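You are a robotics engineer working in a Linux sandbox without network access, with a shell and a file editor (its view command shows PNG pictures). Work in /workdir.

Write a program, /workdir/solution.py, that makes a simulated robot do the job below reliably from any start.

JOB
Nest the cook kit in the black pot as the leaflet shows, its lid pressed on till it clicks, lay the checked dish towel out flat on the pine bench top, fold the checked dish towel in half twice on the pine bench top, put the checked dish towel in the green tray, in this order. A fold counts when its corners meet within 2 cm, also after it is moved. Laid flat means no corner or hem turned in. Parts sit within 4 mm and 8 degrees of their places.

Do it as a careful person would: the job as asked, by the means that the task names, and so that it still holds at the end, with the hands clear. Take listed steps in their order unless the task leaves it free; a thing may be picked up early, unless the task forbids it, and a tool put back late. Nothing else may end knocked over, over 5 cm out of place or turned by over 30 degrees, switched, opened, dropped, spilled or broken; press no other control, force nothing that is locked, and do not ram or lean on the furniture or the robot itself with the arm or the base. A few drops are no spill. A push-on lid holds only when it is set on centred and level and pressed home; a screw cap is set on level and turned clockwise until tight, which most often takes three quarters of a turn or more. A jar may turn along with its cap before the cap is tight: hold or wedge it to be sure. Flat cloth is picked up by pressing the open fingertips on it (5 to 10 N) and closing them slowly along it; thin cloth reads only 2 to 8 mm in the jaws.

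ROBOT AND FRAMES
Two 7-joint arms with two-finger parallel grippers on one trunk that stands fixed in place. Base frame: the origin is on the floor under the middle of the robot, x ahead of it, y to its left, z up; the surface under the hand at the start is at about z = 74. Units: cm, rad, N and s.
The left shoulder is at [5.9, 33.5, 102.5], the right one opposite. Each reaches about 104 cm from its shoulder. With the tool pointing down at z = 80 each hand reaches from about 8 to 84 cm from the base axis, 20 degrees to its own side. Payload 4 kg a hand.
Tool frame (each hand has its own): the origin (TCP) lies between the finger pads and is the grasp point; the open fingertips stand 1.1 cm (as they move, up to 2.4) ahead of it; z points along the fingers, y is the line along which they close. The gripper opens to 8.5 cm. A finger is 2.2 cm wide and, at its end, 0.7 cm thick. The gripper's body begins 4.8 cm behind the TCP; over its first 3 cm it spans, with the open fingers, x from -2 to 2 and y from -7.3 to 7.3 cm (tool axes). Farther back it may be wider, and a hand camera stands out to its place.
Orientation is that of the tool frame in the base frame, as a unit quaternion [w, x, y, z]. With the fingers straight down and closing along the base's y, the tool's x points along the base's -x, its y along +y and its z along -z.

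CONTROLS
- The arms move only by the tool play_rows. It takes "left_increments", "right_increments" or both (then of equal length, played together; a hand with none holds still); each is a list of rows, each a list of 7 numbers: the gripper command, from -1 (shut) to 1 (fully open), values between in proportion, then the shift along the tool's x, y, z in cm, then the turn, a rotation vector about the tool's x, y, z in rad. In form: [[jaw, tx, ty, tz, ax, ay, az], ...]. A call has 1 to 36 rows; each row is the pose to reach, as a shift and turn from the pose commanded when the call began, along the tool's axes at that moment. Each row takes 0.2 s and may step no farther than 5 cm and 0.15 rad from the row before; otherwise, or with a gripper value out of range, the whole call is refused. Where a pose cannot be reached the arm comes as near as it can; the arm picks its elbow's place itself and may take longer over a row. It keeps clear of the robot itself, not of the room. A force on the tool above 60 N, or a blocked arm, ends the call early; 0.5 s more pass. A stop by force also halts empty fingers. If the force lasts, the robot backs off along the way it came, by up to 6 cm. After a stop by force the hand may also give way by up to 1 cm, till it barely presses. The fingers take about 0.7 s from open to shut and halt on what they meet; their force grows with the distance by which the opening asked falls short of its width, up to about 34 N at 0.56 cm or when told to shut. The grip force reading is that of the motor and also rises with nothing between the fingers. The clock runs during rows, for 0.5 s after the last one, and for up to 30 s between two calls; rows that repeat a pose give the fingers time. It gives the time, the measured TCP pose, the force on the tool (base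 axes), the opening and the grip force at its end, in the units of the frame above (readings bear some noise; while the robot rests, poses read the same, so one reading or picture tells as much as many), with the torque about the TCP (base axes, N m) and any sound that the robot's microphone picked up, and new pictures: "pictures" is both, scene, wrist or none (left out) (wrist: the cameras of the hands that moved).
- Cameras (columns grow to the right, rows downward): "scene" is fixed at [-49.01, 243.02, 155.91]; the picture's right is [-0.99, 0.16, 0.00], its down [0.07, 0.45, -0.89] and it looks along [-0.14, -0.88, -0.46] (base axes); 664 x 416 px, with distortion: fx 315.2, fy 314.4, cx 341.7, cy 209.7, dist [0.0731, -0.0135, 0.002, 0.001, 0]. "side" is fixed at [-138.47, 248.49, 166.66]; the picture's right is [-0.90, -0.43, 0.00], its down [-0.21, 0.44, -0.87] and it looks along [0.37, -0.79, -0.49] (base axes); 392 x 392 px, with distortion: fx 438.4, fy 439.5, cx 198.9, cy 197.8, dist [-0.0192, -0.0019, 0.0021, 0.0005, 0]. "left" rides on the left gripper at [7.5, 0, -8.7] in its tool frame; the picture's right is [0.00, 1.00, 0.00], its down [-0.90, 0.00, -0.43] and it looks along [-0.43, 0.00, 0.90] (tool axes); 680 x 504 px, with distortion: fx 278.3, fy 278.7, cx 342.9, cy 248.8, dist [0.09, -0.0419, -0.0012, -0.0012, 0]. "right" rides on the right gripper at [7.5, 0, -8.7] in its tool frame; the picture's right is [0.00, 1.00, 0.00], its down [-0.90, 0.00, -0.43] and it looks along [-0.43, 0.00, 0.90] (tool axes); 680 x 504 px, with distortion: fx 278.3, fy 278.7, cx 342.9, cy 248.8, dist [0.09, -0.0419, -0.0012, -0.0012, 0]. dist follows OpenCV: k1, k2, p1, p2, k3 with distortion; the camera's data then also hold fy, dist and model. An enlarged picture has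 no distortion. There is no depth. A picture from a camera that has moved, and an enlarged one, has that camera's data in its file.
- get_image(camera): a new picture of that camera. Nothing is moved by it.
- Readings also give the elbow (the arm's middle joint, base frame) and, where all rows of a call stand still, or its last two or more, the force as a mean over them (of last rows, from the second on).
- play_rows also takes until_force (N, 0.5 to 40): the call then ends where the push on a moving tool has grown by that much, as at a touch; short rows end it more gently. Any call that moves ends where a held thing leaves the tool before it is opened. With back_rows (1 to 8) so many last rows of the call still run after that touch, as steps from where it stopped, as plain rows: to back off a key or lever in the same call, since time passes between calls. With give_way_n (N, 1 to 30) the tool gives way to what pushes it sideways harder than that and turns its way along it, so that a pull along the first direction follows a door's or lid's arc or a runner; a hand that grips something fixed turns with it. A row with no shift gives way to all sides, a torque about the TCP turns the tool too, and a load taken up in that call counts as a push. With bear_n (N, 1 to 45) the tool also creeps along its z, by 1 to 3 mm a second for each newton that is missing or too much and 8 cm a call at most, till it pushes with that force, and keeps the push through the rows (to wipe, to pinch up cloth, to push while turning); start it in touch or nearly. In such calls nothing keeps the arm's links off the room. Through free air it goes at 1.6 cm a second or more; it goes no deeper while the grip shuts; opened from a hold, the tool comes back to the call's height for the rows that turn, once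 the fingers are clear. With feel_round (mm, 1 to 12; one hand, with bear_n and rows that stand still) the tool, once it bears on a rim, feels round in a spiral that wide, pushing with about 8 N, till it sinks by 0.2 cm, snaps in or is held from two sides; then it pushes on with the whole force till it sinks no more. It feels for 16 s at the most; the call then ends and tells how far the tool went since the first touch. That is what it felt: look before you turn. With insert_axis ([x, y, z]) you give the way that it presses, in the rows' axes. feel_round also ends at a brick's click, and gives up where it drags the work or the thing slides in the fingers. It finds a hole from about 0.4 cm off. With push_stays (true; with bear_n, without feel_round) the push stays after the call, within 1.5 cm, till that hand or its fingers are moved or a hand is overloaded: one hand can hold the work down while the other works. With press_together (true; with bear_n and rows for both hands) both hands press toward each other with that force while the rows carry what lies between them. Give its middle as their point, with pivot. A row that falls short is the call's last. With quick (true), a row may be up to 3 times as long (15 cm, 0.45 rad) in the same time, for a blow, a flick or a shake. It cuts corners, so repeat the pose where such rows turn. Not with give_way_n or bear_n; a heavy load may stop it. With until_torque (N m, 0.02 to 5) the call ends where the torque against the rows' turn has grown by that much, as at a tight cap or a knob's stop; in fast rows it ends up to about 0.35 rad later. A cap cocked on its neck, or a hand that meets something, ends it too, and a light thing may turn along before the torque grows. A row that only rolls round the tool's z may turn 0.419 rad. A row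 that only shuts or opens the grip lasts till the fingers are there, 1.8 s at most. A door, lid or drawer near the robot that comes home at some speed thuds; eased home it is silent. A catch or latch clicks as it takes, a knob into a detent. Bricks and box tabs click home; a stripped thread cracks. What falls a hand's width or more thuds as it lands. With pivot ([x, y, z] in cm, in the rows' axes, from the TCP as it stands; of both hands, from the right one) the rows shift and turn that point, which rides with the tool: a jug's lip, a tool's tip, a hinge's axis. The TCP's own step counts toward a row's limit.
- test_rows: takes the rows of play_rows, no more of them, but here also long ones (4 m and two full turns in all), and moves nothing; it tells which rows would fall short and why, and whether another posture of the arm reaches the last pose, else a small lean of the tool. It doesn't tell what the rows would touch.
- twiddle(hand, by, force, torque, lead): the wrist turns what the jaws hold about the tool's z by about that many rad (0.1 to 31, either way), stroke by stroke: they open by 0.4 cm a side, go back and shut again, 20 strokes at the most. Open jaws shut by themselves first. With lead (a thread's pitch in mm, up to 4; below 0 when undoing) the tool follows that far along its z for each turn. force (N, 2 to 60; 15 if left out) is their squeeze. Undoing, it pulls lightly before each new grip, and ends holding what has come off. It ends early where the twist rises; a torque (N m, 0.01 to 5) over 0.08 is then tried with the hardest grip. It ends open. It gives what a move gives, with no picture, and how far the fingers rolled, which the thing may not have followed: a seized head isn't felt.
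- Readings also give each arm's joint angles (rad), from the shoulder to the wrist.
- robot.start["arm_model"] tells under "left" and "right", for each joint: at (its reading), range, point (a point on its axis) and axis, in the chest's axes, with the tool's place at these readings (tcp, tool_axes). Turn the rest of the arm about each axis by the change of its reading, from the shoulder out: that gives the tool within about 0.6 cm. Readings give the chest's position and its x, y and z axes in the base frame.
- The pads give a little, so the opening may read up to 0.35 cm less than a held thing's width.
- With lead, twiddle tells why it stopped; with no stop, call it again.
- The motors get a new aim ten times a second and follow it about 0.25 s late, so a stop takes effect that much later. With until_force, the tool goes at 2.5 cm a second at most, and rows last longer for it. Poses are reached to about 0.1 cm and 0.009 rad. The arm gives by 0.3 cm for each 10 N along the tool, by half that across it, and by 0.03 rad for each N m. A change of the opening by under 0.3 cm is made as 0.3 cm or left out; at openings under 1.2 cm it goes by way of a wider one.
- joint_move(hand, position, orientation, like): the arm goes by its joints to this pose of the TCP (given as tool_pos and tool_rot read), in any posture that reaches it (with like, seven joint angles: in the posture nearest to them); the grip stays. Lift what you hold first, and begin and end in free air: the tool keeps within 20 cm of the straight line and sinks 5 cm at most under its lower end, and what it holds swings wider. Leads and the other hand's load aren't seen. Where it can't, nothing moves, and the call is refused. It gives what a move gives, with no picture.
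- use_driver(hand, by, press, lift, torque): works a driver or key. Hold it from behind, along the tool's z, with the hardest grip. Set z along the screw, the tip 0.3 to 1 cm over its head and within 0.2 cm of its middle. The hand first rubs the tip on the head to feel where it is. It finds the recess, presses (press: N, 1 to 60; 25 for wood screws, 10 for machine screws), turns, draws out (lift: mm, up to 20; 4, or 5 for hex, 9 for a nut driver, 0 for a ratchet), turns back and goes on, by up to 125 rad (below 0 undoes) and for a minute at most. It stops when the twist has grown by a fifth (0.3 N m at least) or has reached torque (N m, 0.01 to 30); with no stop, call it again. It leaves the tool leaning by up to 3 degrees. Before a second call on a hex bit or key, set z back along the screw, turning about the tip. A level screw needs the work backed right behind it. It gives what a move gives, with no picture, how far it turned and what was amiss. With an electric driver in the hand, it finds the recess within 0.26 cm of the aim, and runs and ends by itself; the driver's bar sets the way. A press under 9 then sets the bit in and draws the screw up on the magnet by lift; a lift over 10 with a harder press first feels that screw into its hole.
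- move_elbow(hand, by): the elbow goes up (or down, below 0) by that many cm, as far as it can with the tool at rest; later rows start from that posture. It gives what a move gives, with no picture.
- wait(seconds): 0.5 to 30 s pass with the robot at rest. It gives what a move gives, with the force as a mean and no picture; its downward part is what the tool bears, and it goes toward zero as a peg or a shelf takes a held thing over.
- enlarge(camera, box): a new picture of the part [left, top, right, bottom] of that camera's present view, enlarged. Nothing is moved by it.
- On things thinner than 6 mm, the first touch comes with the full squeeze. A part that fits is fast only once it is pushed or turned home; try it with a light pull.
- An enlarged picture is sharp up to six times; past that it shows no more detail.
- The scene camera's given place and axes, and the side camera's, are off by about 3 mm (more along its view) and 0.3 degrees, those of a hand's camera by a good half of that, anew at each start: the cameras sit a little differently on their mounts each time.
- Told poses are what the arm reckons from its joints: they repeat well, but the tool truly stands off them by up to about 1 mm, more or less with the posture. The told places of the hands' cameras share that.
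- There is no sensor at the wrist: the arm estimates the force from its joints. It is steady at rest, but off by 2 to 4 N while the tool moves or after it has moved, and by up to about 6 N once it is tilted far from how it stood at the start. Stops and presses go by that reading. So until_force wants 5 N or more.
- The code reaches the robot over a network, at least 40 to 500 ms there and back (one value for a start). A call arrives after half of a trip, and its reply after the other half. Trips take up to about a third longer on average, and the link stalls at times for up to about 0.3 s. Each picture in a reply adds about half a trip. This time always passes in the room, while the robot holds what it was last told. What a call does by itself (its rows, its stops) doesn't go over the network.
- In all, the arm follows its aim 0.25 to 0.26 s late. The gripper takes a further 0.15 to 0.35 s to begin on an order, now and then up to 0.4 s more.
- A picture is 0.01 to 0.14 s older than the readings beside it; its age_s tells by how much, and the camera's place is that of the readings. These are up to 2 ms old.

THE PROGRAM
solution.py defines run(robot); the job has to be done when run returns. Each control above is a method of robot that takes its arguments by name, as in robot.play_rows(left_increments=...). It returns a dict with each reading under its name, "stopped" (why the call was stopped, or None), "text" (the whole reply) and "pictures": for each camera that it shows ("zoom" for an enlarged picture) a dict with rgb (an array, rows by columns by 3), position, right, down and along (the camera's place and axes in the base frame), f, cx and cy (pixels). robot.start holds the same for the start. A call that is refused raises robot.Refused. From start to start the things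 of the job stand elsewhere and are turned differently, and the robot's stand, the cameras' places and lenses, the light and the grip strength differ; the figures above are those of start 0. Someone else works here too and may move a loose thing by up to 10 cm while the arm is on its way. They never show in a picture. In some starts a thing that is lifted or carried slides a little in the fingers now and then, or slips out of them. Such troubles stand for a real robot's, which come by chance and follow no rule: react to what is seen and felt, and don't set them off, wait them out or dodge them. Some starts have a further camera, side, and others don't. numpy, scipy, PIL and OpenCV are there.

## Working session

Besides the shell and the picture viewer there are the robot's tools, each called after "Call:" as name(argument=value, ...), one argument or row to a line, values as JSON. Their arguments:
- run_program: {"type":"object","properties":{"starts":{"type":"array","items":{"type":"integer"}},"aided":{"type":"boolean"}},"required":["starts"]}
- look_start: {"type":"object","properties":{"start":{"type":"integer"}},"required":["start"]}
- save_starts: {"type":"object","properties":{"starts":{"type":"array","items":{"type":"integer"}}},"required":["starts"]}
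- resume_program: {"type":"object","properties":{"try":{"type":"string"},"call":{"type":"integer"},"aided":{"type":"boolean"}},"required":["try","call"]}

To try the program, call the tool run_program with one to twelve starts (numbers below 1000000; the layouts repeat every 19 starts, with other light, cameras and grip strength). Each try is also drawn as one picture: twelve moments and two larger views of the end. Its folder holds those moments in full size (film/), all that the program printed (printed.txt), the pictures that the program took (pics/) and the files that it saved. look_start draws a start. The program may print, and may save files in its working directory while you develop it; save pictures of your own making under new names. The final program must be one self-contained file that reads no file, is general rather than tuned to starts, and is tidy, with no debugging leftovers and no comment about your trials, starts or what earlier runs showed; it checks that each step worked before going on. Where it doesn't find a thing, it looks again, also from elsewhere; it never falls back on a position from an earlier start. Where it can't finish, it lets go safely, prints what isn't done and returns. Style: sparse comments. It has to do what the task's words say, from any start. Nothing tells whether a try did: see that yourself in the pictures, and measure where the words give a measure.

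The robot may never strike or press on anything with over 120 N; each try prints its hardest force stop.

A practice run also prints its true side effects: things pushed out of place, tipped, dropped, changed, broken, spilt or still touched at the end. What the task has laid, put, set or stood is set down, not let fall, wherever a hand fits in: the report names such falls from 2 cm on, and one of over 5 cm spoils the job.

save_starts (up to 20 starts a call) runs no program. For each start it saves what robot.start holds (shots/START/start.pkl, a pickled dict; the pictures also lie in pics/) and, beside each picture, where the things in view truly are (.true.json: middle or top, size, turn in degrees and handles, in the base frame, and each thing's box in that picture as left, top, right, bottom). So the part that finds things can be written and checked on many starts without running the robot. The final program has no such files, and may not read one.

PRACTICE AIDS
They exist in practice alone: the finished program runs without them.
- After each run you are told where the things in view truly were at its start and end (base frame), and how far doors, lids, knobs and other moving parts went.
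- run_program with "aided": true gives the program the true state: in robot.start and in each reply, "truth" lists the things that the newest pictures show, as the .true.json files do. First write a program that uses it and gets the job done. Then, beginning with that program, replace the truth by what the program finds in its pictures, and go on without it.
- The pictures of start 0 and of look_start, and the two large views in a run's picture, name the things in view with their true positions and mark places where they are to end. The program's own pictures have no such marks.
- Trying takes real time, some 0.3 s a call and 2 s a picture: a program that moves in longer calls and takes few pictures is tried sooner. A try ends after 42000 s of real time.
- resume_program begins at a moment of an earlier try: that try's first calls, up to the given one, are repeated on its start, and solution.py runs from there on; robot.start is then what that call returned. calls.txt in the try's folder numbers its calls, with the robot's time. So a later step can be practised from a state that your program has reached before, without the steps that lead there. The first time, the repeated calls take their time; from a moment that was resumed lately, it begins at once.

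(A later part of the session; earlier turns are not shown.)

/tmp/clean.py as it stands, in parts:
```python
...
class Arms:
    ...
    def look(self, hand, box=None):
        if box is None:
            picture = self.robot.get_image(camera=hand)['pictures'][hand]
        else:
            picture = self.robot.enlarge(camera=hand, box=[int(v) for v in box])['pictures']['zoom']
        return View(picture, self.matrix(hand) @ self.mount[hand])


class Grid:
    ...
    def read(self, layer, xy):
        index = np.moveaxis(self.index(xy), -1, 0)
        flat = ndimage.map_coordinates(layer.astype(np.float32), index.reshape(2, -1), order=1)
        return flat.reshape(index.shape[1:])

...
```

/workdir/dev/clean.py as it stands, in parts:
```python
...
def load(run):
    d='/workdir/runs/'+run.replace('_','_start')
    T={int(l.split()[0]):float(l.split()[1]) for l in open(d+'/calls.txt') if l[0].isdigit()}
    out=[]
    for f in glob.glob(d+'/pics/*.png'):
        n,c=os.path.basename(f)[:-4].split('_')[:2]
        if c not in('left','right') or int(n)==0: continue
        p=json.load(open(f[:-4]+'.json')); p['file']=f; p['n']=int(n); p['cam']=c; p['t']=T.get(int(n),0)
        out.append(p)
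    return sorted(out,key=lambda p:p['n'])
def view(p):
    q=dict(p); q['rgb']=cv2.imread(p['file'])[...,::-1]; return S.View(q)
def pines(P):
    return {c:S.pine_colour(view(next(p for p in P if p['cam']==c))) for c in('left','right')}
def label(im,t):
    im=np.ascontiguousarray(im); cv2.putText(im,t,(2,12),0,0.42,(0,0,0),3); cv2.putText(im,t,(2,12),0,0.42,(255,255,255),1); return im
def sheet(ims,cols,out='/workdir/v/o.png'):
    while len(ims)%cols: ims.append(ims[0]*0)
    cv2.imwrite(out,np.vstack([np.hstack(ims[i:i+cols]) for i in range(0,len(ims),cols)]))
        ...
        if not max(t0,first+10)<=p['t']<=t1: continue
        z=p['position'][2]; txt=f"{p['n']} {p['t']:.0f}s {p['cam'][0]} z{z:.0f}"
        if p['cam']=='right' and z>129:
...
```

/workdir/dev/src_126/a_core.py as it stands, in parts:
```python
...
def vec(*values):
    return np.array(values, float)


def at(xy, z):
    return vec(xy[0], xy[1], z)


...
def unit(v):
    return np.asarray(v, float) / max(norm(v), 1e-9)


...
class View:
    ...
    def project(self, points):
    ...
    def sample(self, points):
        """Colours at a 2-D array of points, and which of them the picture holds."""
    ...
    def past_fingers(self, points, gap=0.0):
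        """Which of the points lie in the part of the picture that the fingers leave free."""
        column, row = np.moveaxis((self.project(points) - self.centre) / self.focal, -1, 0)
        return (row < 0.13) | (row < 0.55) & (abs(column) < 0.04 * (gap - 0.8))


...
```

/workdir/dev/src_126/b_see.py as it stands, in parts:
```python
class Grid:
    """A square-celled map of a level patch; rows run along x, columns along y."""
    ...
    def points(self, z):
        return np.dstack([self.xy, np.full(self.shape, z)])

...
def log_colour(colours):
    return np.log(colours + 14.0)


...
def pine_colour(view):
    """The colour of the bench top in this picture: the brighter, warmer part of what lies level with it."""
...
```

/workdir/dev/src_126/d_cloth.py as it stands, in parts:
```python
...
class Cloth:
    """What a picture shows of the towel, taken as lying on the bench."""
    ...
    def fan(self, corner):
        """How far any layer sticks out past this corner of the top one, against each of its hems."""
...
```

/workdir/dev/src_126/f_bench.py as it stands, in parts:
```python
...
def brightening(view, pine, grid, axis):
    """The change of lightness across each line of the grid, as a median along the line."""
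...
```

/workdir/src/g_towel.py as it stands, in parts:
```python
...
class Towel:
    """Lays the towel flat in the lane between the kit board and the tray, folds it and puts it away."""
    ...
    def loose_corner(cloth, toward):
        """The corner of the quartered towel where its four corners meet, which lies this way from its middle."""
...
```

View /workdir/v/o.png

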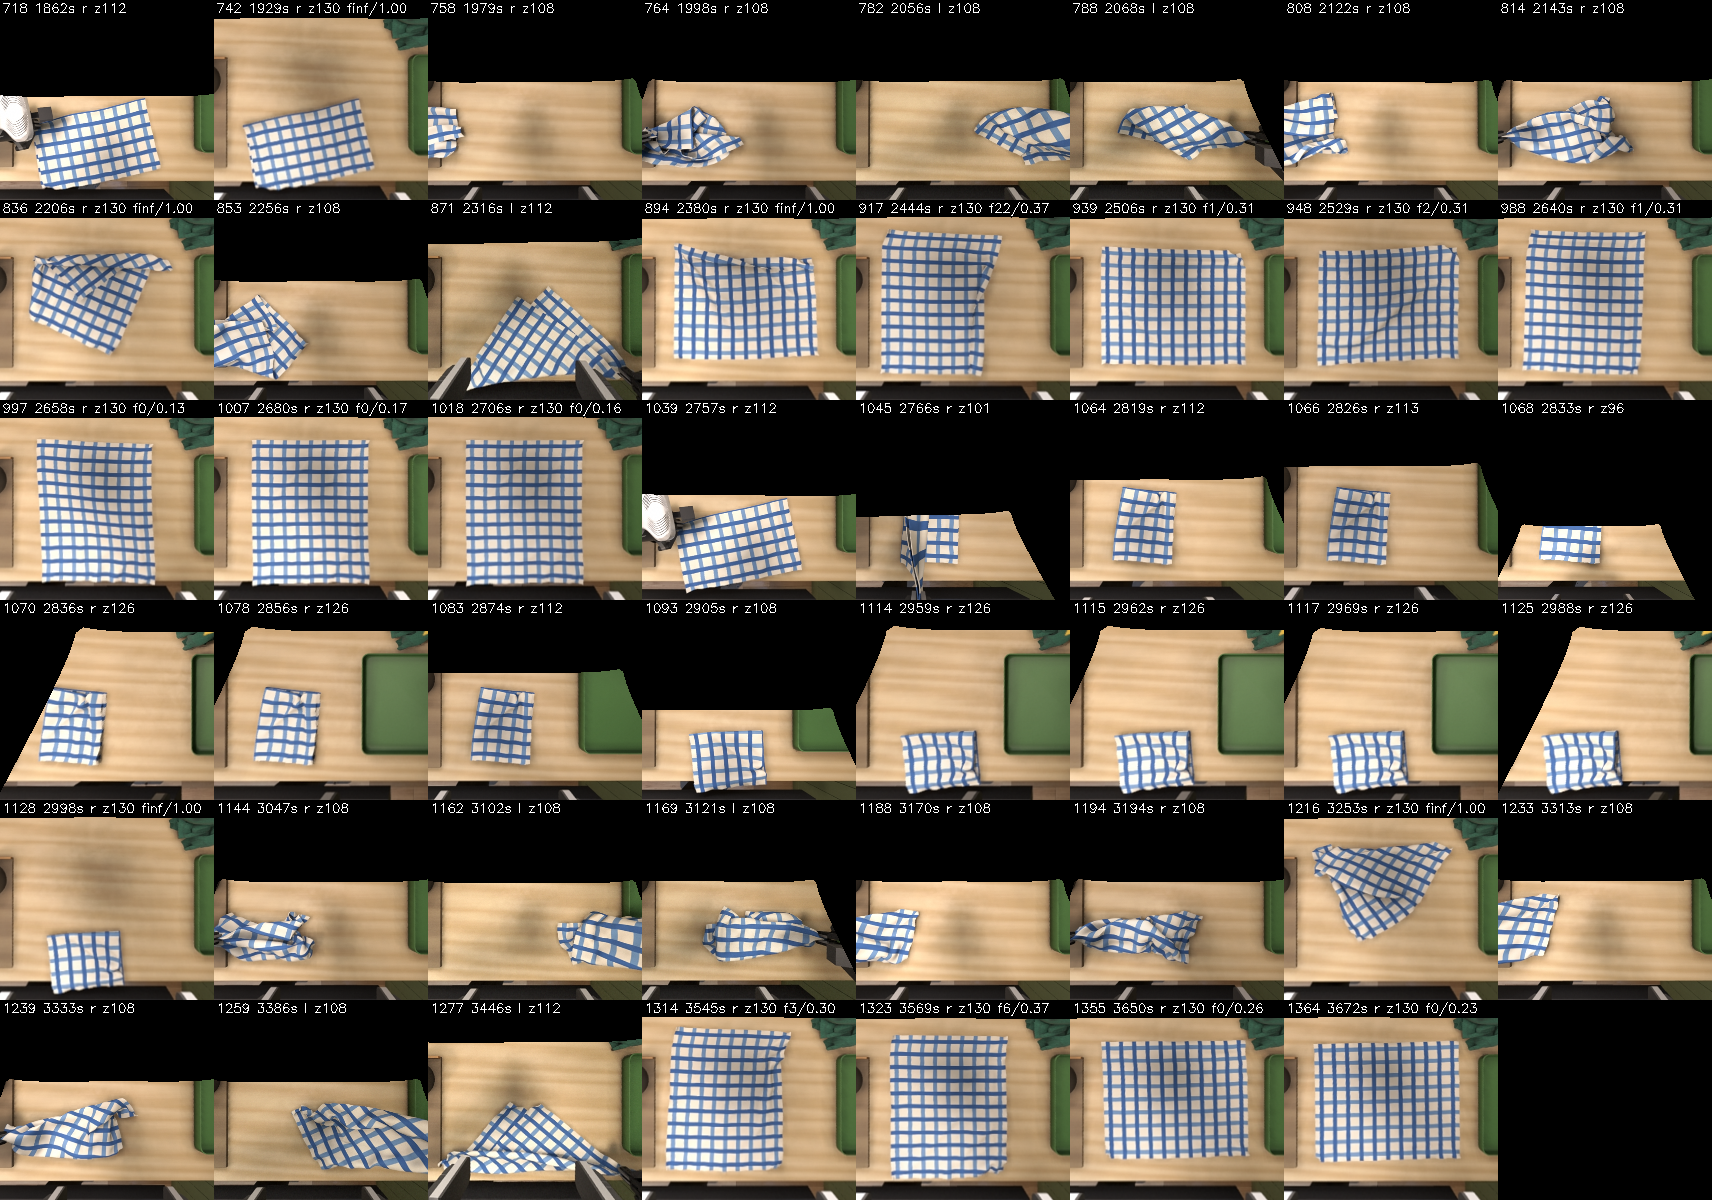

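```bash
cd /workdir && python3 - <<'E'
s=open('dev/clean.py').read()
s=s.replace("""    return sorted(out,key=lambda p:p['n'])
""","""    out=sorted(out,key=lambda p:p['n'])
    G=[l.split() for l in open(d+'/calls.txt') if 'get_image' in l]
    for p,g in zip(out,G): p['n']=int(g[0]); p['t']=float(g[1])
    return out
""")
open('dev/clean.py','w').write(s)
import sys; sys.path.insert(0,'dev'); from clean import *
for r in ('205','204','207','209','210','202'):
  P=load('127_'+r)
  C=[l.split() for l in open(f'runs/127_start{r}/calls.txt')]
  print(r,len(P),sum('get_image' in c for c in C))
  for p,q in zip(P,P[1:]):
    z=p['position'][2]
    if p['cam']=='right' and (abs(z-112)<0.3 or abs(z-108)<0.3) and q['n']-p['n']>2:
        n=p['n']; print(' ',n,p['t'],np.round(p['position']),q['n']-n,' '.join('%.1f'%(float(C[k][1])-float(C[k-1][1])) for k in range(n,min(q['n'],n+17))))
E
grep -n "def scoop" -A32 src/g_towel.py; grep -h "scoop" runs/126_*/log.txt runs/119_*/log.txt | head -70
```

```text
205 178 178
  289 691.5 [ 37. -25. 112.] 23 4.0 2.9 2.4 2.5 2.8 2.2 2.5 2.3 1.9 1.8 2.9 2.0 1.9 4.5 1.2 5.0 2.9
  407 1028.6 [ 37. -25. 112.] 6 3.9 4.4 4.3 5.3 1.2 0.4
  450 1132.9 [ 44. -17. 112.] 10 4.2 1.3 2.1 2.4 5.1 2.5 1.8 1.1 1.9 0.4
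  460 1155.7 [ 34. -19. 108.] 20 3.8 3.1 2.3 2.5 2.7 2.2 2.5 2.4 1.9 1.1 2.4 1.1 5.5 3.0 2.9 2.7 3.7
  654 1679.6 [ 37. -25. 112.] 23 3.9 3.0 2.3 2.6 2.8 2.2 2.5 2.2 1.9 1.8 2.9 1.8 2.0 3.8 1.2 5.6 2.9
  693 1787.6 [ 42. -24. 108.] 6 4.2 3.5 1.8 5.1 3.7 0.5
  699 1806.4 [ 42. -28. 108.] 5 1.5 1.9 4.5 4.0 0.4
  741 1925.1 [ 43. -24. 108.] 6 4.1 3.5 1.8 5.1 3.2 0.4
  967 2583.7 [ 37. -25. 112.] 6 3.7 4.4 4.4 5.2 1.3 0.4
  1010 2685.1 [ 44. -16. 112.] 10 4.1 1.5 2.1 2.4 5.1 2.3 1.8 1.2 1.8 0.4
  1020 2707.8 [ 34. -19. 108.] 20 3.4 3.0 2.3 2.5 2.8 2.4 3.3 2.2 2.0 1.1 2.3 1.1 5.1 2.9 3.7 2.1 3.0
  1070 2836.2 [ 42. -28. 108.] 5 2.3 2.5 4.6 3.9 0.4
  1113 2955.4 [ 42. -24. 108.] 6 3.4 3.6 1.7 5.2 3.7 0.4
  1157 3083.9 [ 43. -24. 108.] 6 4.2 3.7 1.7 5.1 3.7 0.5
204 120 120
  408 886.7 [ 38. -23. 112.] 6 3.3 4.1 4.1 5.0 0.8 0.2
  460 1012.7 [ 43. -23. 108.] 5 1.0 1.8 4.3 3.4 0.2
  777 1828.9 [ 38. -23. 112.] 6 3.4 4.1 4.0 4.9 0.9 0.1
  820 1914.9 [ 45. -15. 112.] 10 3.8 1.8 1.8 2.1 4.9 2.2 1.7 0.8 1.5 0.1
  830 1935.6 [ 34. -17. 108.] 14 2.8 4.1 4.0 5.1 4.8 1.5 4.9 3.8 1.5 1.6 1.2 0.9 3.7 0.2
207 118 118
  448 985.0 [ 42. -23. 112.] 6 3.5 4.2 4.1 5.0 1.0 0.1
  488 1070.3 [ 49. -15. 112.] 10 3.8 1.1 1.9 2.1 4.9 2.1 1.7 0.9 1.6 0.2
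  498 1090.6 [ 39. -17. 108.] 9 2.0 1.1 1.9 2.1 1.1 1.7 0.9 1.7 0.2
  507 1103.3 [ 39. -17. 108.] 26 2.9 4.1 4.1 3.5 3.1 2.3 3.9 4.1 3.5 2.9 2.3 3.7 4.1 3.5 2.9 0.9 1.9
  679 1536.6 [ 42. -23. 112.] 6 3.4 4.2 4.0 5.0 0.9 0.2
  720 1623.1 [ 49. -15. 112.] 10 3.7 1.9 2.6 2.2 4.9 2.2 1.5 0.9 1.5 0.2
  730 1644.7 [ 39. -17. 108.] 14 2.8 4.2 4.1 4.9 4.7 1.4 4.9 3.9 1.5 1.5 1.1 0.9 3.1 0.2
209 92 92
  332 656.7 [ 38. -24. 112.] 6 3.2 4.0 4.0 4.9 0.7 0.1
  384 774.6 [ 43. -28. 108.] 5 0.8 1.6 4.1 3.2 0.0
  505 1053.9 [ 38. -25. 112.] 6 3.3 4.0 4.0 4.7 0.8 0.1
  548 1136.0 [ 44. -18. 112.] 10 3.6 1.7 1.8 2.0 4.7 2.0 1.5 0.8 1.3 0.1
  558 1155.5 [ 34. -19. 108.] 14 2.6 4.8 3.9 4.8 4.6 1.4 4.7 3.8 1.4 1.3 1.0 0.8 3.0 0.0
210 110 110
  280 554.5 [ 43. -23. 112.] 6 3.4 4.1 4.0 5.3 0.8 0.1
  323 637.8 [ 49. -15. 112.] 10 3.6 0.9 1.8 2.0 4.8 2.0 1.5 0.8 1.5 0.1
  333 656.8 [ 39. -17. 108.] 14 2.6 4.0 4.0 4.8 4.6 1.4 4.7 3.8 1.4 1.4 1.1 0.8 3.5 0.1
  408 817.8 [ 48. -19. 108.] 15 0.9 3.5 1.8 3.0 3.1 1.0 1.8 1.7 3.4 1.1 2.4 0.8 1.9 2.4 0.1
  439 883.5 [ 48. -19. 108.] 6 3.6 3.1 1.4 4.8 3.4 0.0
  445 899.8 [ 48. -24. 108.] 5 0.9 1.6 4.2 4.1 0.1
  603 1297.3 [ 43. -23. 112.] 6 3.2 4.0 4.0 5.2 0.7 0.1
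  646 1379.8 [ 50. -16. 112.] 10 3.4 1.0 1.9 2.0 4.8 1.9 2.2 0.8 1.4 0.0
  656 1399.2 [ 39. -17. 108.] 14 3.4 4.8 4.0 4.8 4.8 1.3 4.8 3.8 1.4 1.4 0.9 0.8 2.9 0.1
202 123 123
  409 942.4 [ 43. -23. 112.] 6 3.9 4.6 4.4 5.3 1.3 0.7
  452 1047.6 [ 49. -16. 112.] 10 4.1 1.4 2.3 2.5 5.3 2.3 2.7 1.2 1.9 0.6
  462 1071.9 [ 39. -17. 108.] 14 4.1 4.5 4.4 5.4 5.1 1.9 5.2 4.3 1.9 2.6 1.5 1.3 4.1 0.5
393:    def scoop(self, corner):
394-        """Slip a finger under all layers of a jutting corner and grip them; returns how far from the near hem."""
395-        arms, onward, way, bite = self.arms, corner.hems[1], heading(self.SKEW - np.pi / 2), self.BITE
396-        for attempt in range(3):
397-            inset = (self.bench.edge - 1.4 - 0.3 * attempt - corner.tip[0] - way[0] * bite) / onward[0]
398-            low = 0.5 * attempt - 4.2
399-
400-            def pose(depth, rise, gap=OPEN, out=0.0, lean=0.8 - 0.07 * attempt):
401-                lower_tip = at(corner.tip + onward * inset + way * depth - (out, 0), BENCH + rise)
402-                return finger_pose(lower_tip, np.pi + self.SKEW, gap, way * lean)
403-
404-            arms.move('right', within_reach('right', pose(0, 12, lean=0.3)), pose(-1.2, 1), step=3.0)
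405-            if arms.move('right', pose(-1.2, low), pose(bite, low), step=0.6, until_force=8):
406-                arms.move('right', pose(-1.5, -1), pose(-1.5, 3), step=1.0)
407-                continue
408-            lifting = [pose(bite - 0.9 * t ** 2, low - (low + 0.5) * t, OPEN - 2.5 * t, 0.4 * t ** 2) for t in np.arange(1, 7) / 6]
409-            closing = [pose(bite - 0.9 + t, 1.6 * t - 0.5, 6 - 6 * t, 0.4 - 0.4 * t) for t in np.minimum(np.arange(1, 12) / 7, 1)]
410-            arms.play({'right': lifting + closing})
411-            log('RESULT corner grip', inset, arms.width('right'), arms.squeeze('right'), arms.last['right_elbow'])
412-            if 0.1 < arms.width('right') + 0.0025 * arms.squeeze('right') - 0.082 * self.layers < 0.4:
413-                return inset
414-            arms.play({'right': [*closing[6::-1], *lifting[::-1], pose(bite, low)]})
415-            arms.move('right', pose(-1.2, low), pose(-1.5, 3), step=1.0)
416-        raise Upset('missed')
417-
418-    def slip_out(self, shift):
419-        """Let go of a scooped corner and draw the lower finger out from under it."""
420-        arms = self.arms
421-        here = arms.pose('right')
422-        arms.play({'right': [finger_pose(self.fingers.tip('right'), here.yaw, gap, here.lean) for gap in (1.0, 2.0, 2.0, 2.0)]})
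423-        arms.move('right', arms.pose('right').shifted(*shift), step=0.7)
424-        self.fingers.withdraw(['right'], 5)
425-
```

```bash
cd /workdir && python3 - <<'E'
import sys; sys.path.insert(0,'dev'); from clean import *
ims=[]
for r,ns in (('205',(289,407,460)),('209',(332,558)),('207',(507,))):
  P=load('127_'+r)
  for p in P:
    if p['n'] in ns:
        print(r,p['n'],p['position'])
        ims.append(label(cv2.imread(p['file']),f"{r} {p['n']}"))
sheet(ims,3)
# edge estimates
for r in range(200,212):
  P=load('127_%d'%r); p=next(p for p in P if p['cam']=='right'); v=view(p); pine=S.pine_colour(v)
  py={200:8.8,201:13.8,202:18.8,203:13.8,204:13.8,205:8.8,206:13.8,207:18.8,208:18.8,209:8.8,210:13.8,211:18.8}[r]
  g=S.Grid((12,py-40),(42,py-4),0.25); rise=S.brightening(v,pine,g,0)
  k=np.flatnonzero(rise>0.2).max(initial=3)
  print(r,g.xy[k-3,0,0], np.round(rise[k-10:k+3],2))
E
ls runs/127_start205/film
```

```text
205 289 [37.1, -24.95, 111.99]
205 407 [37.25, -24.99, 112.09]
205 460 [33.81, -18.94, 108.1]
209 332 [37.59, -24.47, 112.08]
209 558 [34.24, -18.72, 108.12]
207 507 [39.17, -16.98, 108.1]
200 31.5 [ 0.08  0.07  0.09  0.25  0.48  0.69  0.76  0.77  0.71  0.52  0.26  0.05
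 -0.01]
201 21.75 [ 1.06  0.85  0.52  0.29  0.38  0.62  0.79  0.81  0.81  0.7   0.43  0.13
 -0.02]
202 26.75 [-0.    0.01  0.12  0.38  0.7   0.93  1.    1.    0.88  0.62  0.28  0.04
 -0.03]
203 22.0 [ 0.91  0.58  0.28  0.33  0.62  0.89  0.91  0.91  0.86  0.58  0.24 -0.02
 -0.02]
204 22.0 [ 0.97  0.69  0.36  0.27  0.43  0.64  0.73  0.75  0.71  0.54  0.28  0.06
 -0.02]
205 21.25 [ 0.97  0.88  0.58  0.31  0.29  0.5   0.69  0.74  0.77  0.69  0.46  0.17
 -0.01]
206 21.75 [ 0.86  0.7   0.43  0.28  0.38  0.61  0.75  0.78  0.77  0.64  0.37  0.1
 -0.03]
207 26.5 [-0.01 -0.02 -0.02  0.1   0.39  0.69  0.88  0.92  0.92  0.77  0.46  0.14
 -0.02]
208 21.5 [ 1.03  0.77  0.47  0.33  0.42  0.59  0.7   0.74  0.7   0.52  0.26  0.04
 -0.03]
209 21.75 [ 0.82  0.69  0.4   0.25  0.42  0.74  0.93  0.94  0.97  0.8   0.45  0.09
 -0.04]
210 26.75 [-0.   -0.01 -0.    0.12  0.4   0.72  0.91  0.95  0.94  0.8   0.51  0.19
  0.  ]
211 31.75 [0.09 0.09 0.1  0.18 0.36 0.57 0.71 0.75 0.71 0.54 0.32 0.1  0.02]
00_0s.png
01_79s.png
02_170s.png
03_343s.png
04_698s.png
05_964s.png
06_1189s.png
07_1638s.png
08_2238s.png
09_2753s.png
10_3224s.png
11_3672s.png
```

View /workdir/v/o.png

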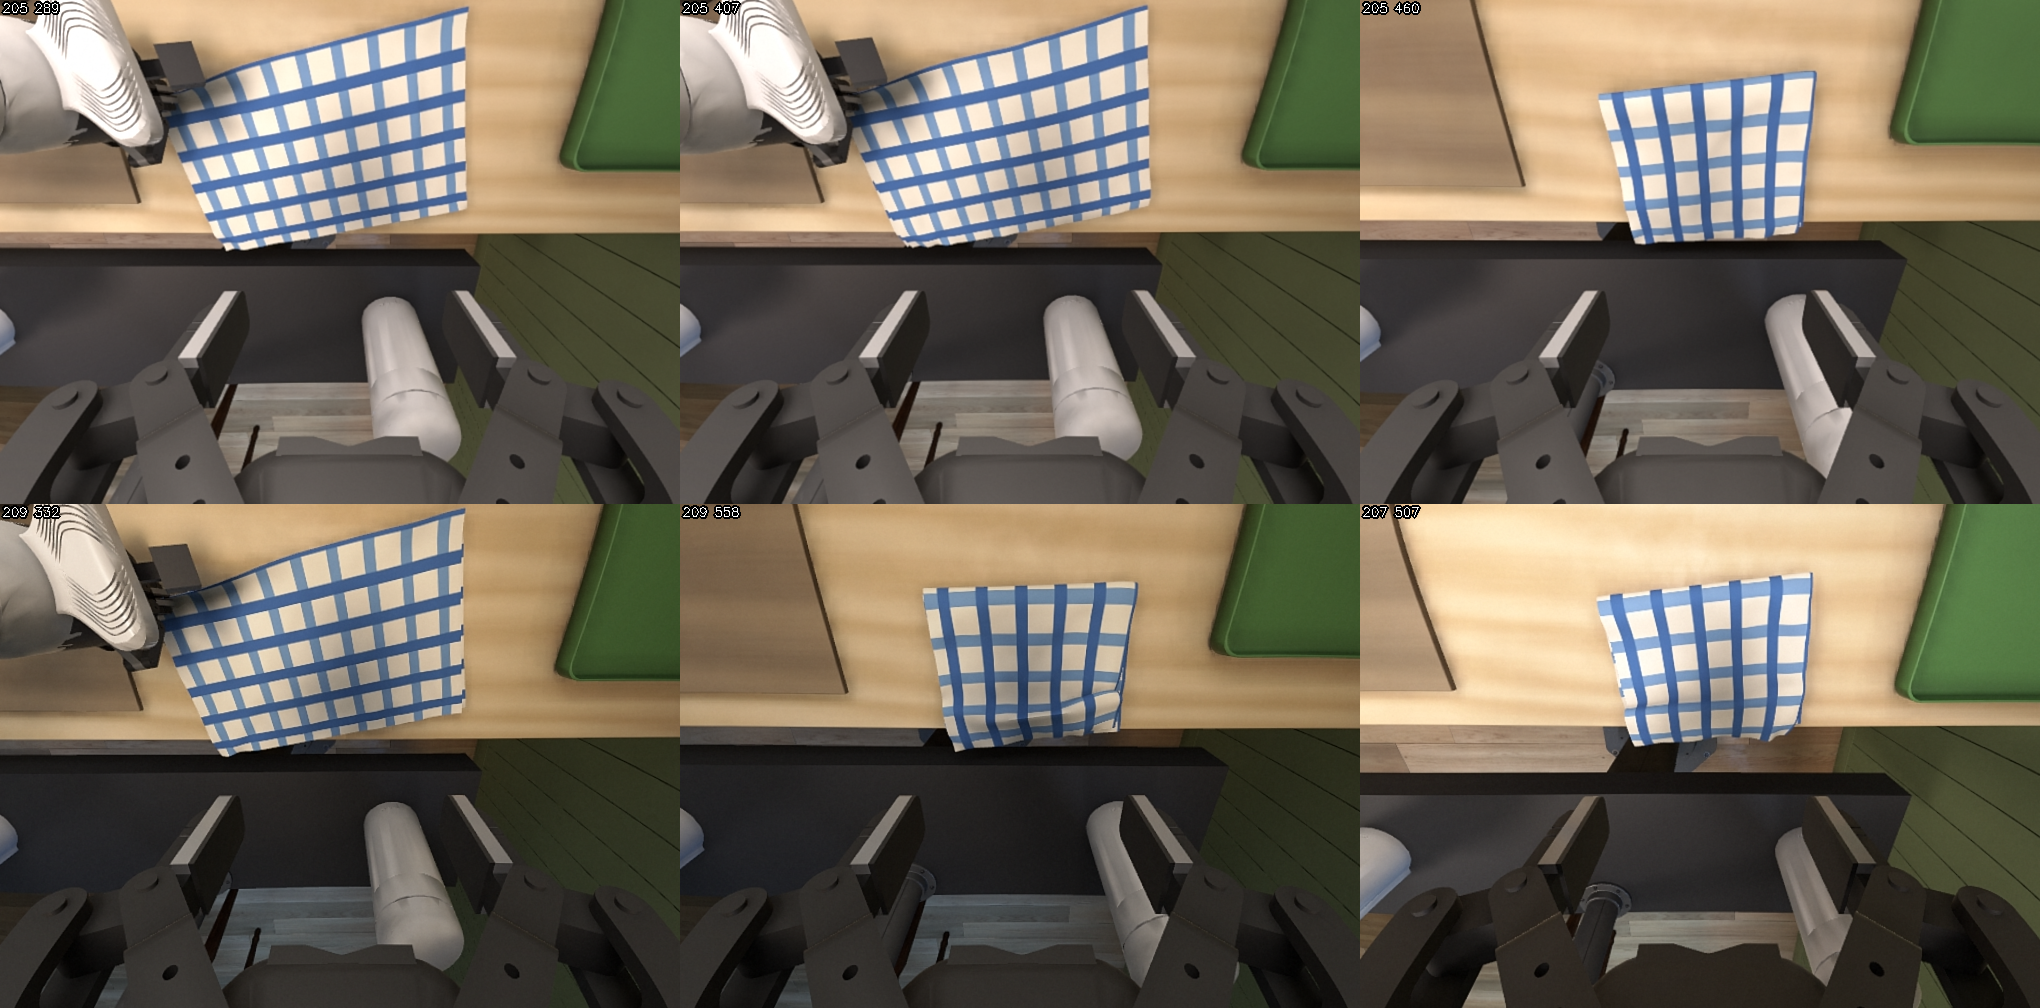

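```bash
cd /workdir && python3 - <<'E'
import sys; sys.path.insert(0,'dev'); from clean import *
from scipy import ndimage
# rays of strong level edges in the x-z plane, in front of the robot
rows=[]
for r in (205,209,207,211,200):
  P=load('127_%d'%r)
  for p in P:
    x,y,z=p['position']
    if p['cam']=='right' and x<48 and abs(p['right'][1])>0.99 and z>95:
        v=view(p); g=S.Grid((8,-46),(36,-40),0.05)
        c,s=v.sample(g.points(74)); ok=(s&v.past_fingers(g.points(74),0)).all(1)
        L=np.median(S.log_colour(c).mean(-1),1); d=ndimage.gaussian_filter1d(L,2,order=1)/0.05
        pk=[(round(g.xy[k,0,0],2),round(float(d[k]),1)) for k in range(3,len(d)-3) if ok[k] and abs(d[k])>0.5 and abs(d[k])==abs(d[k-3:k+4]).max()]
        if len(pk)>1: print(r,p['n'],np.round(p['position'],1),[(float(a),b) for a,b in pk])
E
```

```text
205 130 [ 48.   -7.3 126.1] [(16.05, -0.8), (18.55, 1.5), (21.35, 2.1), (24.7, -0.9), (26.1, 0.6)]
205 289 [ 37.1 -25.  112. ] [(16.05, -1.1), (18.95, 2.9), (21.4, 1.8)]
205 407 [ 37.2 -25.  112.1] [(16.0, -0.9), (18.95, 2.5), (21.45, 2.2)]
205 413 [ 34.3  -9.8 100.7] [(16.05, -0.9), (17.7, 1.4), (21.5, 2.7)]
205 431 [ 42.1 -17.  112. ] [(18.9, 1.9), (21.4, 2.5)]
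205 450 [ 44.4 -16.7 112.1] [(21.45, 2.4), (29.7, -1.6), (30.75, 0.8)]
205 460 [ 33.8 -18.9 108.1] [(16.05, -1.1), (18.15, 1.8), (21.4, 3.2), (30.6, -1.8), (30.95, 0.6)]
205 603 [ 47.1 -26.6 131.1] [(16.05, -1.0), (18.9, 2.2), (20.55, 1.5), (22.85, -0.7), (24.3, 0.7), (26.6, -1.0), (30.6, -0.6), (32.2, 0.9), (34.2, -0.8), (35.35, 0.7)]
205 654 [ 37.1 -25.  112.1] [(16.05, -1.0), (18.95, 3.0), (21.4, 1.8)]
205 967 [ 37.1 -25.2 112.1] [(16.05, -0.9), (18.95, 2.6), (21.4, 2.0)]
205 973 [ 34.4  -9.9 100.6] [(16.05, -0.9), (17.75, 1.6), (21.45, 2.7)]
205 991 [ 42.1 -17.  112. ] [(18.95, 1.9), (21.45, 2.3)]
205 995 [ 32.4 -22.   96.1] [(18.3, 2.1), (21.5, 3.4)]
205 1010 [ 43.8 -16.5 112.1] [(21.4, 2.6), (29.7, -1.4), (30.75, 0.8)]
205 1020 [ 33.9 -19.  108.1] [(16.05, -1.1), (18.2, 1.9), (21.4, 3.0), (30.55, -1.8), (30.95, 0.6)]
209 132 [ 48.   -7.2 126.2] [(16.4, -1.5), (18.75, 1.4), (21.8, 3.1), (25.75, -1.0), (26.05, -1.0)]
209 332 [ 37.6 -24.5 112.1] [(16.35, -1.2), (19.3, 2.8), (21.7, 2.6)]
209 338 [ 34.8  -9.6 100.7] [(16.3, -1.0), (17.9, 1.3), (21.7, 3.7)]
209 356 [ 42.5 -16.6 112.1] [(19.1, 1.6), (21.65, 2.8)]
209 505 [ 37.6 -24.5 112. ] [(16.35, -1.2), (19.3, 3.0), (21.7, 2.8)]
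209 511 [ 34.8  -9.5 100.8] [(18.05, 1.0), (21.7, 3.6)]
209 529 [ 42.6 -16.7 112.1] [(19.1, 1.8), (21.7, 2.9)]
209 533 [ 32.1 -22.9  96. ] [(18.55, 1.7), (21.65, 3.8)]
209 548 [ 44.1 -17.6 112.1] [(21.7, 3.4), (29.55, -1.2), (30.6, 0.6)]
209 558 [ 34.2 -18.7 108.1] [(16.3, -1.2), (18.35, 1.6), (21.65, 3.4), (30.1, -1.0), (30.4, -1.4), (30.8, 0.6)]
209 575 [ 41.2 -45.4  96. ] [(28.7, -1.6), (29.05, -1.5), (30.4, 1.1)]
207 167 [ 47.7 -14.1 107.9] [(26.55, 3.0), (30.9, -0.8)]
207 224 [ 47.7 -14.  108.2] [(26.6, 2.9), (30.9, -0.7), (31.25, -0.6)]
207 376 [ 47.7 -13.9 108. ] [(26.55, 2.8), (30.8, -0.7)]
207 448 [ 42.5 -23.  112.1] [(19.75, 2.8), (26.55, 2.8), (30.9, -1.1)]
207 454 [ 39.6  -7.8 100.7] [(26.6, 3.3), (30.8, -1.6)]
207 471 [ 47.4 -14.9 112. ] [(26.6, 2.8), (30.95, -1.0)]
207 473 [ 36.8 -20.6  96.1] [(26.6, 3.5), (30.85, -1.1)]
207 498 [ 39.2 -16.9 108. ] [(18.75, 2.0), (26.55, 3.1), (29.75, -2.0), (30.55, 0.9)]
207 507 [ 39.2 -17.  108.1] [(18.75, 2.0), (26.55, 3.3), (29.8, -2.1), (30.55, 0.8)]
207 561 [ 47.9 -17.9 108.1] [(26.6, 2.7), (30.55, -1.1)]
207 601 [ 47.8 -14.  108.1] [(26.6, 2.9), (30.7, -1.1), (31.1, -0.5)]
207 679 [ 42.4 -22.9 112.1] [(19.75, 2.1), (26.55, 3.1), (30.6, -0.9), (31.0, -0.7)]
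207 685 [ 39.6  -7.9 100.6] [(26.55, 3.3), (30.6, -1.8)]
207 703 [ 47.5 -15.  112.1] [(26.5, 2.6), (30.65, -1.0)]
207 730 [ 39.  -16.8 108.1] [(18.7, 1.8), (26.55, 3.1), (29.95, -1.9), (30.7, 0.9)]
207 747 [ 41.3 -44.4  96. ] [(28.8, -2.2), (30.5, 0.8)]
211 260 [ 47.6 -23.  112.2] [(31.85, 1.6), (32.65, -1.2)]
211 266 [ 44.8  -7.7 100.6] [(31.9, 1.7), (32.55, -1.0)]
211 288 [ 43.  -19.6  96. ] [(31.9, 2.3), (32.4, -1.0)]
211 313 [ 44.3 -16.9 108.1] [(31.4, 0.9), (31.8, -1.0), (32.7, 0.7)]
211 330 [ 43.4 -44.6  96.1] [(31.05, -1.3), (32.5, 0.6)]
200 332 [ 44.1 -19.2 108.1] [(30.95, 1.5), (31.35, -1.2), (32.2, 0.8)]
200 349 [ 41.6 -44.8  96.1] [(31.0, -1.1), (32.3, 1.0), (32.6, 1.0)]
```

```bash
cd /workdir && cat dev/f3.py; grep -n "def quad" -A22 dev/dbg.py; grep -n "quad(" src/*.py; python3 dev/f3.py 126 released,checked,edge,scooped,laid,tray | cut -c1-200 | head -90
```

```text
import re, sys, glob, ast, numpy as np
for f in sorted(glob.glob('/workdir/runs/%s*/log.txt' % sys.argv[1])):
    tip=np.zeros(2); f1=g=jut=aim=''; stage=0
    for l in open(f):
        if 'fold1 bottom-top' in l: f1 = l.split('bottom-top')[1].strip().replace(', ', ','); stage=0
        if 'corner grip' in l: g = ' '.join(l.split('grip')[1].split()[:3])
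        if 'RESULT pick' in l: aim += ' '+' '.join(l.split()[-2:])
        if 'RESULT aim [' in l: tip = np.array(ast.literal_eval(l.split('aim ')[1].split(']')[0] + ']'))
        if 'RESULT fan' in l: fan=l.split('fan ')[1].split(']')[0]+']'
        for tag in sys.argv[2].split(','):
            if 'RESULT %s max' % tag in l:
                C = np.array(ast.literal_eval(re.search(r'\[\[.*\]\]', l).group(0))); m=np.array(ast.literal_eval(re.search(r'at (\[.*\])', l).group(1)))
                if stage == 0: print(f[-11:-8], 'call', l.split()[0][1:], f1, 'grip', g, aim); aim=''; stage=1
                if abs(m[1] - tip[1]) < 8: C += m - [*tip, 0]
                else: C = np.column_stack([-C[:,1], C[:,0], C[:,2]+m[2]])
                print('    ', tag[:3], ' '.join('(%4.1f %4.1f %3.1f)' % tuple(c) for c in C), 'max', l.split('max')[1].split()[0], 'top', l.split()[-1], fan if tag=='checked' else g if tag=='gripped' else '')
132:def quad(tag):
133-    C = corners_now(); log('RESULT', tag, 'max %.1f' % max(norm(p - q) for p in C for q in C), np.round(C - C.mean(0), 1), 'at', np.round(C.mean(0) - vec(0, 0, 74), 1), 'top %.1f' % (TRUTH['checked dish towel']['top_z'] - 74))
134-
135-def _guard(f):
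136-    def g(*a, **k): return f(*a, **k) if TRUTH else None
137-    return g
138-towel, folds, laid, aimed, quad, shape, side = map(_guard, (towel, folds, laid, aimed, quad, shape, side))
src/g_towel.py:438:        quad('released')
src/g_towel.py:487:        quad('turned')
src/g_towel.py:513:        quad('checked')
src/g_towel.py:546:            quad('slid')
src/g_towel.py:570:        quad('laid')
src/g_towel.py:582:        quad('gripped')
src/g_towel.py:591:        quad('stowed')
src/h_run.py:26:    quad('final')
172 call 366 L [-0.2,-0.5,-0.1] R [-0.1,-0.4,-1.2] grip 0.92 0.24 35.80 
     rel (-0.0  0.1 1.1) ( 0.1  0.5 0.8) ( 0.3  0.5 0.5) ( 0.3  0.1 1.1) max 0.8 top 1.9 
     che (-0.0  0.0 1.0) ( 0.1  0.5 0.7) ( 0.3  0.5 0.4) ( 0.3 -0.1 1.1) max 0.9 top 1.9 [0.1, 0.3]
     lai (-0.1 -0.3 4.8) (-0.0  0.2 4.4) ( 0.3  0.2 4.0) (-0.1 -0.1 4.8) max 1.1 top 4.8 
     che (-0.1 -0.2 1.5) (-0.0  0.1 1.3) (-0.0  0.1 1.1) ( 0.2  0.1 1.5) max 0.5 top 4.2 [0.35, 0.5]
173 call 398 L [1.5,-0.6,-2.3] R [0.6,-0.5,-0.7] grip 1.10 0.22 38.20 
     rel ( 0.6 -0.1 0.1) ( 0.6  1.5 2.5) ( 0.2  0.5 0.9) ( 0.1  0.5 0.6) max 2.9 top 2.5 
     che ( 0.6 -0.2 0.1) ( 0.5  0.9 1.8) ( 0.3  0.6 0.6) ( 0.1  0.5 0.4) max 2.0 top 2.2 [1.2, 0.25]
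     lai ( 0.7  1.3 2.8) (-0.4 -0.3 4.6) (-0.2 -0.6 4.2) (-0.2 -0.3 4.0) max 2.6 top 4.6 
     che ( 0.2  1.2 0.5) (-0.1 -0.1 2.0) ( 0.0 -0.3 0.9) (-0.2 -0.7 0.6) max 2.0 top 3.5 [0.55, 0.35]
174 call 442 L [0.4,-0.8,-0.3] R [0.6,-1.6,-0.5] grip 1.13 0.24 35.90 
     rel ( 0.8 -1.9 0.1) ( 0.1  0.3 1.2) ( 0.6 -0.5 0.1) ( 0.6  0.1 1.3) max 2.6 top 2.5 
     che ( 0.7 -2.5 0.1) (-0.2  0.2 0.5) ( 0.6 -0.5 0.1) ( 0.4 -0.1 0.7) max 2.9 top 2.0 [2.15, 0.4]
174 call 596 L [0.5,-1.3,-0.1] R [0.2,-1.3,-0.9] grip 1.07 0.28 14.40 
     rel (-0.2 -0.6 0.4) (-0.2  1.2 0.7) ( 0.4  0.3 0.0) ( 0.3  0.5 0.9) max 1.8 top 2.1 
     che (-0.3 -0.6 0.1) (-0.4  1.2 0.6) ( 0.3  0.3 0.1) ( 0.0  0.4 0.7) max 1.9 top 2.1 [1.15, 0.5]
     lai (-0.1 -1.1 4.6) (-0.2  1.0 4.5) ( 0.5  0.0 3.8) (-0.1  0.1 4.8) max 2.1 top 4.8 
     che (-0.0 -1.0 0.7) (-0.3  0.6 1.2) ( 0.3 -0.1 0.5) ( 0.1  0.4 1.3) max 1.7 top 2.4 [1.4, 0.7]
175 call 364 L [0.4,0.1,-1.3] R [0.7,0.1,-0.1] grip 1.10 0.25 43.90 
     rel ( 0.3  0.4 1.8) ( 0.6  0.3 0.3) (-0.0  0.4 0.5) (-0.1  0.4 0.6) max 1.5 top 2.3 
     che ( 0.2  0.5 1.6) ( 0.6  0.3 0.2) (-0.0  0.4 0.4) (-0.1  0.4 0.5) max 1.5 top 2.3 [0.3, 0.25]
     lai (-0.3 -0.2 4.5) ( 0.6  0.0 3.2) ( 0.1 -0.1 3.8) (-0.3  0.2 4.3) max 1.6 top 4.5 
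     che (-0.2  0.4 1.8) ( 0.4 -0.4 0.7) ( 0.1 -0.1 0.8) (-0.2  0.1 0.9) max 1.4 top 2.2 [0.7, 0.4]
176 call 279 L [0.3,0.7,-0.1] R [0.5,-0.1,-0.1] grip 0.92 0.26 39.50 
     rel (-0.1  0.2 0.2) (-0.1  0.2 0.5) ( 0.1  0.2 0.7) ( 0.2  0.1 0.1) max 0.6 top 2.1 
     che (-0.1  0.2 0.2) (-0.1  0.2 0.5) ( 0.1  0.1 0.7) ( 0.2  0.1 0.1) max 0.6 top 2.3 [0.15, 0.2]
     lai (-0.0 -0.4 4.0) (-0.0 -0.2 4.1) (-0.2  0.5 4.4) ( 0.4  0.0 3.4) max 1.3 top 4.4 
     che (-0.2 -0.3 0.6) ( 0.1 -0.2 1.0) (-0.1  0.5 1.1) ( 0.0  0.0 0.5) max 0.9 top 3.5 [0.9, 0.25]
176 call 532 L [-0.2,0.9,-1.9] R [0.2,0.5,-0.7] grip 1.07 0.29 12.10 
     rel ( 0.8  0.4 1.0) ( 0.4  0.4 0.1) (-0.1  0.2 0.6) ( 0.6  0.4 0.7) max 1.0 top 2.2 
     che ( 0.8  0.4 0.7) ( 0.4  0.4 0.1) (-0.1  0.2 0.4) ( 0.6  0.4 0.5) max 1.0 top 2.2 [0.45, 0.45]
     lai (-0.0  0.0 4.7) ( 0.2  0.1 4.1) (-0.2 -0.1 4.7) ( 0.1 -0.1 4.5) max 0.7 top 4.7 
177 call 299 L [0.3,-0.5,0.0] R [0.6,-0.7,-0.5] grip 1.13 0.27 15.20 
     rel ( 0.3 -0.3 1.0) ( 0.1  0.9 0.8) ( 0.5  0.1 0.1) ( 0.5  0.6 1.1) max 1.2 top 2.2 
     che ( 0.2 -0.4 0.9) ( 0.1  0.8 0.7) ( 0.5 -0.0 0.1) ( 0.5  0.6 1.0) max 1.2 top 2.2 [1.15, 0.15]
     lai (-0.1 -0.5 4.6) (-0.2  0.5 4.4) ( 0.4 -0.4 3.8) (-0.0  0.4 4.5) max 1.2 top 4.6 
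     che (-0.1 -0.6 1.1) (-0.1  0.3 0.9) ( 0.1 -0.5 0.5) ( 0.0  0.8 1.2) max 1.5 top 3.6 [1.35, 0.15]
178 call 343 L [0.1,0.3,-1.4] R [0.7,-0.4,-0.1] grip 1.13 0.24 40.90 
     rel (-0.2  0.6 1.5) ( 0.5 -0.1 0.3) (-0.1  0.4 0.4) (-0.1  0.3 0.5) max 1.6 top 2.2 
     che (-0.2  0.5 1.2) ( 0.4 -0.2 0.2) (-0.1  0.4 0.2) (-0.2  0.2 0.3) max 1.4 top 2.2 [0.65, 0.25]
     lai (-0.3  0.2 4.7) ( 0.5 -0.2 3.5) (-0.0  0.2 4.1) (-0.2 -0.2 4.5) max 1.5 top 4.7 
     che (-0.2  0.7 1.9) ( 0.3 -0.6 0.7) (-0.1  0.1 0.7) (-0.1 -0.1 0.9) max 1.9 top 2.5 [1.05, 0.3]
179 call 291 L [0.3,-0.6,-0.3] R [-0.6,0.3,-0.5] grip 0.90 0.23 33.70 
     rel (-0.1 -0.9 1.0) ( 0.1  0.7 0.3) ( 0.6 -0.2 0.1) ( 0.6  0.8 3.1) max 3.2 top 3.1 
     che (-0.1 -1.6 0.3) (-0.1  0.8 0.3) ( 0.5 -0.2 0.1) ( 0.0  0.2 1.2) max 2.4 top 2.1 [1.6, 0.25]
179 call 491 L [-0.5,0.2,-1.3] R [0.4,0.3,-0.5] grip 1.13 0.29 15.50 
     rel ( 0.4 -0.6 0.6) ( 0.5 -2.2 0.1) ( 0.3 -1.8 1.2) ( 1.1 -0.9 0.1) max 1.7 top 2.0 
     che ( 0.3 -0.5 0.4) ( 0.6 -3.0 0.1) ( 0.3 -2.2 0.5) ( 1.1 -1.0 0.1) max 2.5 top 1.8 [0.85, 0.3]
180 call 305 L [0.6,0.1,-1.9] R [0.2,-0.5,-0.2] grip 0.90 0.23 33.80 
     rel ( 0.3 -0.7 0.1) ( 0.2  0.6 2.4) ( 0.4  0.5 1.6) ( 0.3 -0.4 0.3) max 2.6 top 2.4 
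     che ( 0.3 -0.7 0.1) ( 0.2  0.1 1.2) ( 0.1  0.6 0.4) ( 0.2 -0.4 0.2) max 1.4 top 2.1 [1.2, 0.15]
     lai ( 0.2 -0.4 3.8) (-0.2 -0.0 4.5) (-0.2  0.7 4.3) ( 0.1 -0.2 4.1) max 1.3 top 4.5 
     che (-0.1 -0.9 0.5) ( 0.1  0.5 1.7) ( 0.1  1.2 1.1) (-0.0 -0.7 0.7) max 2.2 top 3.7 [1.8, 0.3]
182 call 400 L [0.4,-0.1,-1.1] R [0.1,-0.3,0.0] grip 1.09 0.28 12.70 
     rel ( 0.0 -0.2 0.7) ( 0.3  0.3 1.3) ( 0.0  0.3 1.2) (-0.2  0.1 0.7) max 0.8 top 2.1 
     che (-0.1  0.0 0.6) ( 0.2  0.1 1.0) (-0.1  0.4 0.9) (-0.3  0.2 0.6) max 0.6 top 2.1 [0.25, 0.35]
     lai ( 0.1 -0.1 4.1) ( 0.1 -0.2 4.4) (-0.0  0.1 4.5) (-0.1  0.2 4.4) max 0.5 top 4.5 
     che (-0.1 -0.6 1.1) ( 0.4  0.3 1.5) (-0.0  0.2 1.3) (-0.2  0.0 1.0) max 1.1 top 2.6 [0.6, 0.85]
183 call 298 L [0.5,0.5,-0.8] R [-0.1,-0.2,-1.0] grip 0.84 0.24 33.60 
     rel ( 0.3 -0.5 1.0) ( 0.5 -0.1 1.5) ( 0.6 -0.9 2.1) ( 0.2 -0.4 0.1) max 2.1 top 2.5 
     che ( 0.3 -0.7 0.7) ( 0.3 -0.4 0.9) ( 0.5 -2.1 0.6) (-0.0 -0.4 0.1) max 1.8 top 2.3 [0.25, 0.35]
```

```bash
cd /workdir && cat > dev/final.py <<'E'
import sys; sys.path.insert(0,'/workdir/dev'); from clean import *
T={200:[[45.2, -35.6, 74.5], [45.1, -35.8, 74.9], [44.5, -35.7, 75.2], [44.6, -35.9, 74.5]],
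201:[[30.0, -34.7, 74.5], [31.3, -34.5, 75.2], [30.4, -34.1, 75.0], [30.3, -34.5, 74.6]],
202:[[36.8, -31.6, 75.2], [37.5, -31.3, 75.5], [37.2, -31.5, 75.5], [36.6, -31.6, 74.5]],
203:[[31.0, -35.3, 75.2], [31.3, -35.8, 75.4], [31.8, -35.7, 76.0], [32.0, -36.8, 74.5]],
204:[[36.0, -31.7, 76.5], [37.2, -31.5, 74.8], [37.0, -31.3, 74.9], [37.9, -32.0, 75.6]],
206:[[32.0, -35.2, 74.6], [32.1, -34.9, 75.1], [32.8, -34.7, 75.4], [31.7, -35.6, 74.5]],
207:[[34.8, -29.9, 74.8], [35.0, -29.8, 75.4], [35.5, -29.7, 75.6], [36.2, -31.5, 74.5]],
208:[[31.5, -35.6, 74.9], [32.0, -35.8, 75.1], [32.4, -35.9, 75.2], [31.4, -36.2, 74.5]],
209:[[31.2, -45.4, 74.8], [33.2, -45.4, 74.5], [32.7, -45.4, 74.7], [33.0, -45.5, 74.9]],
210:[[35.1, -34.5, 75.6], [35.7, -33.4, 75.4], [35.2, -33.8, 74.5], [35.9, -33.7, 75.7]],
211:[[40.5, -37.8, 74.8], [41.2, -38.2, 75.6], [40.7, -37.7, 75.1], [41.1, -37.8, 74.8]]}
ims=[]
for r,c in T.items():
    P=load('127_%d'%r); pine=pines(P)['right']
    p=[p for p in P if p['cam']=='right' and abs(p['position'][2]-96)<0.4][-1]; v=view(p); c=np.array(c)
    m=c.mean(0)[:2]-5*S.unit([-1,1])
    cl=S.Cloth(v,pine,m-12,m+12,8.5,75.0); k=S.Towel.loose_corner(cl,S.vec(-1,1)); f=cl.fan(k)
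    print(r,np.round(k.tip,1),np.round(f,2),'true rel',np.round((c[:,:2]-k.tip)@np.array(k.hems).T,1).tolist())
    px=v.project(c); u0=(px.mean(0)-(35,85)).astype(int); im=cv2.imread(p['file'])[u0[1]:u0[1]+120,u0[0]:u0[0]+120]
    im=cv2.resize(im,None,fx=3.5,fy=3.5,interpolation=cv2.INTER_CUBIC)
    for q in px: cv2.circle(im,tuple(((q-u0+.5)*3.5).astype(int)),3,(0,0,255),-1)
    q=v.project(S.at(k.tip,75.0)[None])[0]; cv2.circle(im,tuple(((q-u0+.5)*3.5).astype(int)),4,(0,255,255),1)
    ims.append(label(im,f'{r} {np.round(f,1)}'))
sheet(ims,4)
E
python3 dev/final.py
```

```text
200 [ 36.3 -43. ] [0.05 0.3 ] true rel [[8.8, -6.9], [8.7, -6.7], [8.1, -6.9], [8.2, -6.7]]Traceback (most recent call last):
  File "/workdir/dev/final.py", line 21, in <module>
    im=cv2.resize(im,None,fx=3.5,fy=3.5,interpolation=cv2.INTER_CUBIC)
cv2.error: OpenCV(4.12.0) /io/opencv/modules/imgproc/src/resize.cpp:4208: error: (-215:Assertion failed) !ssize.empty() in function 'resize'
```

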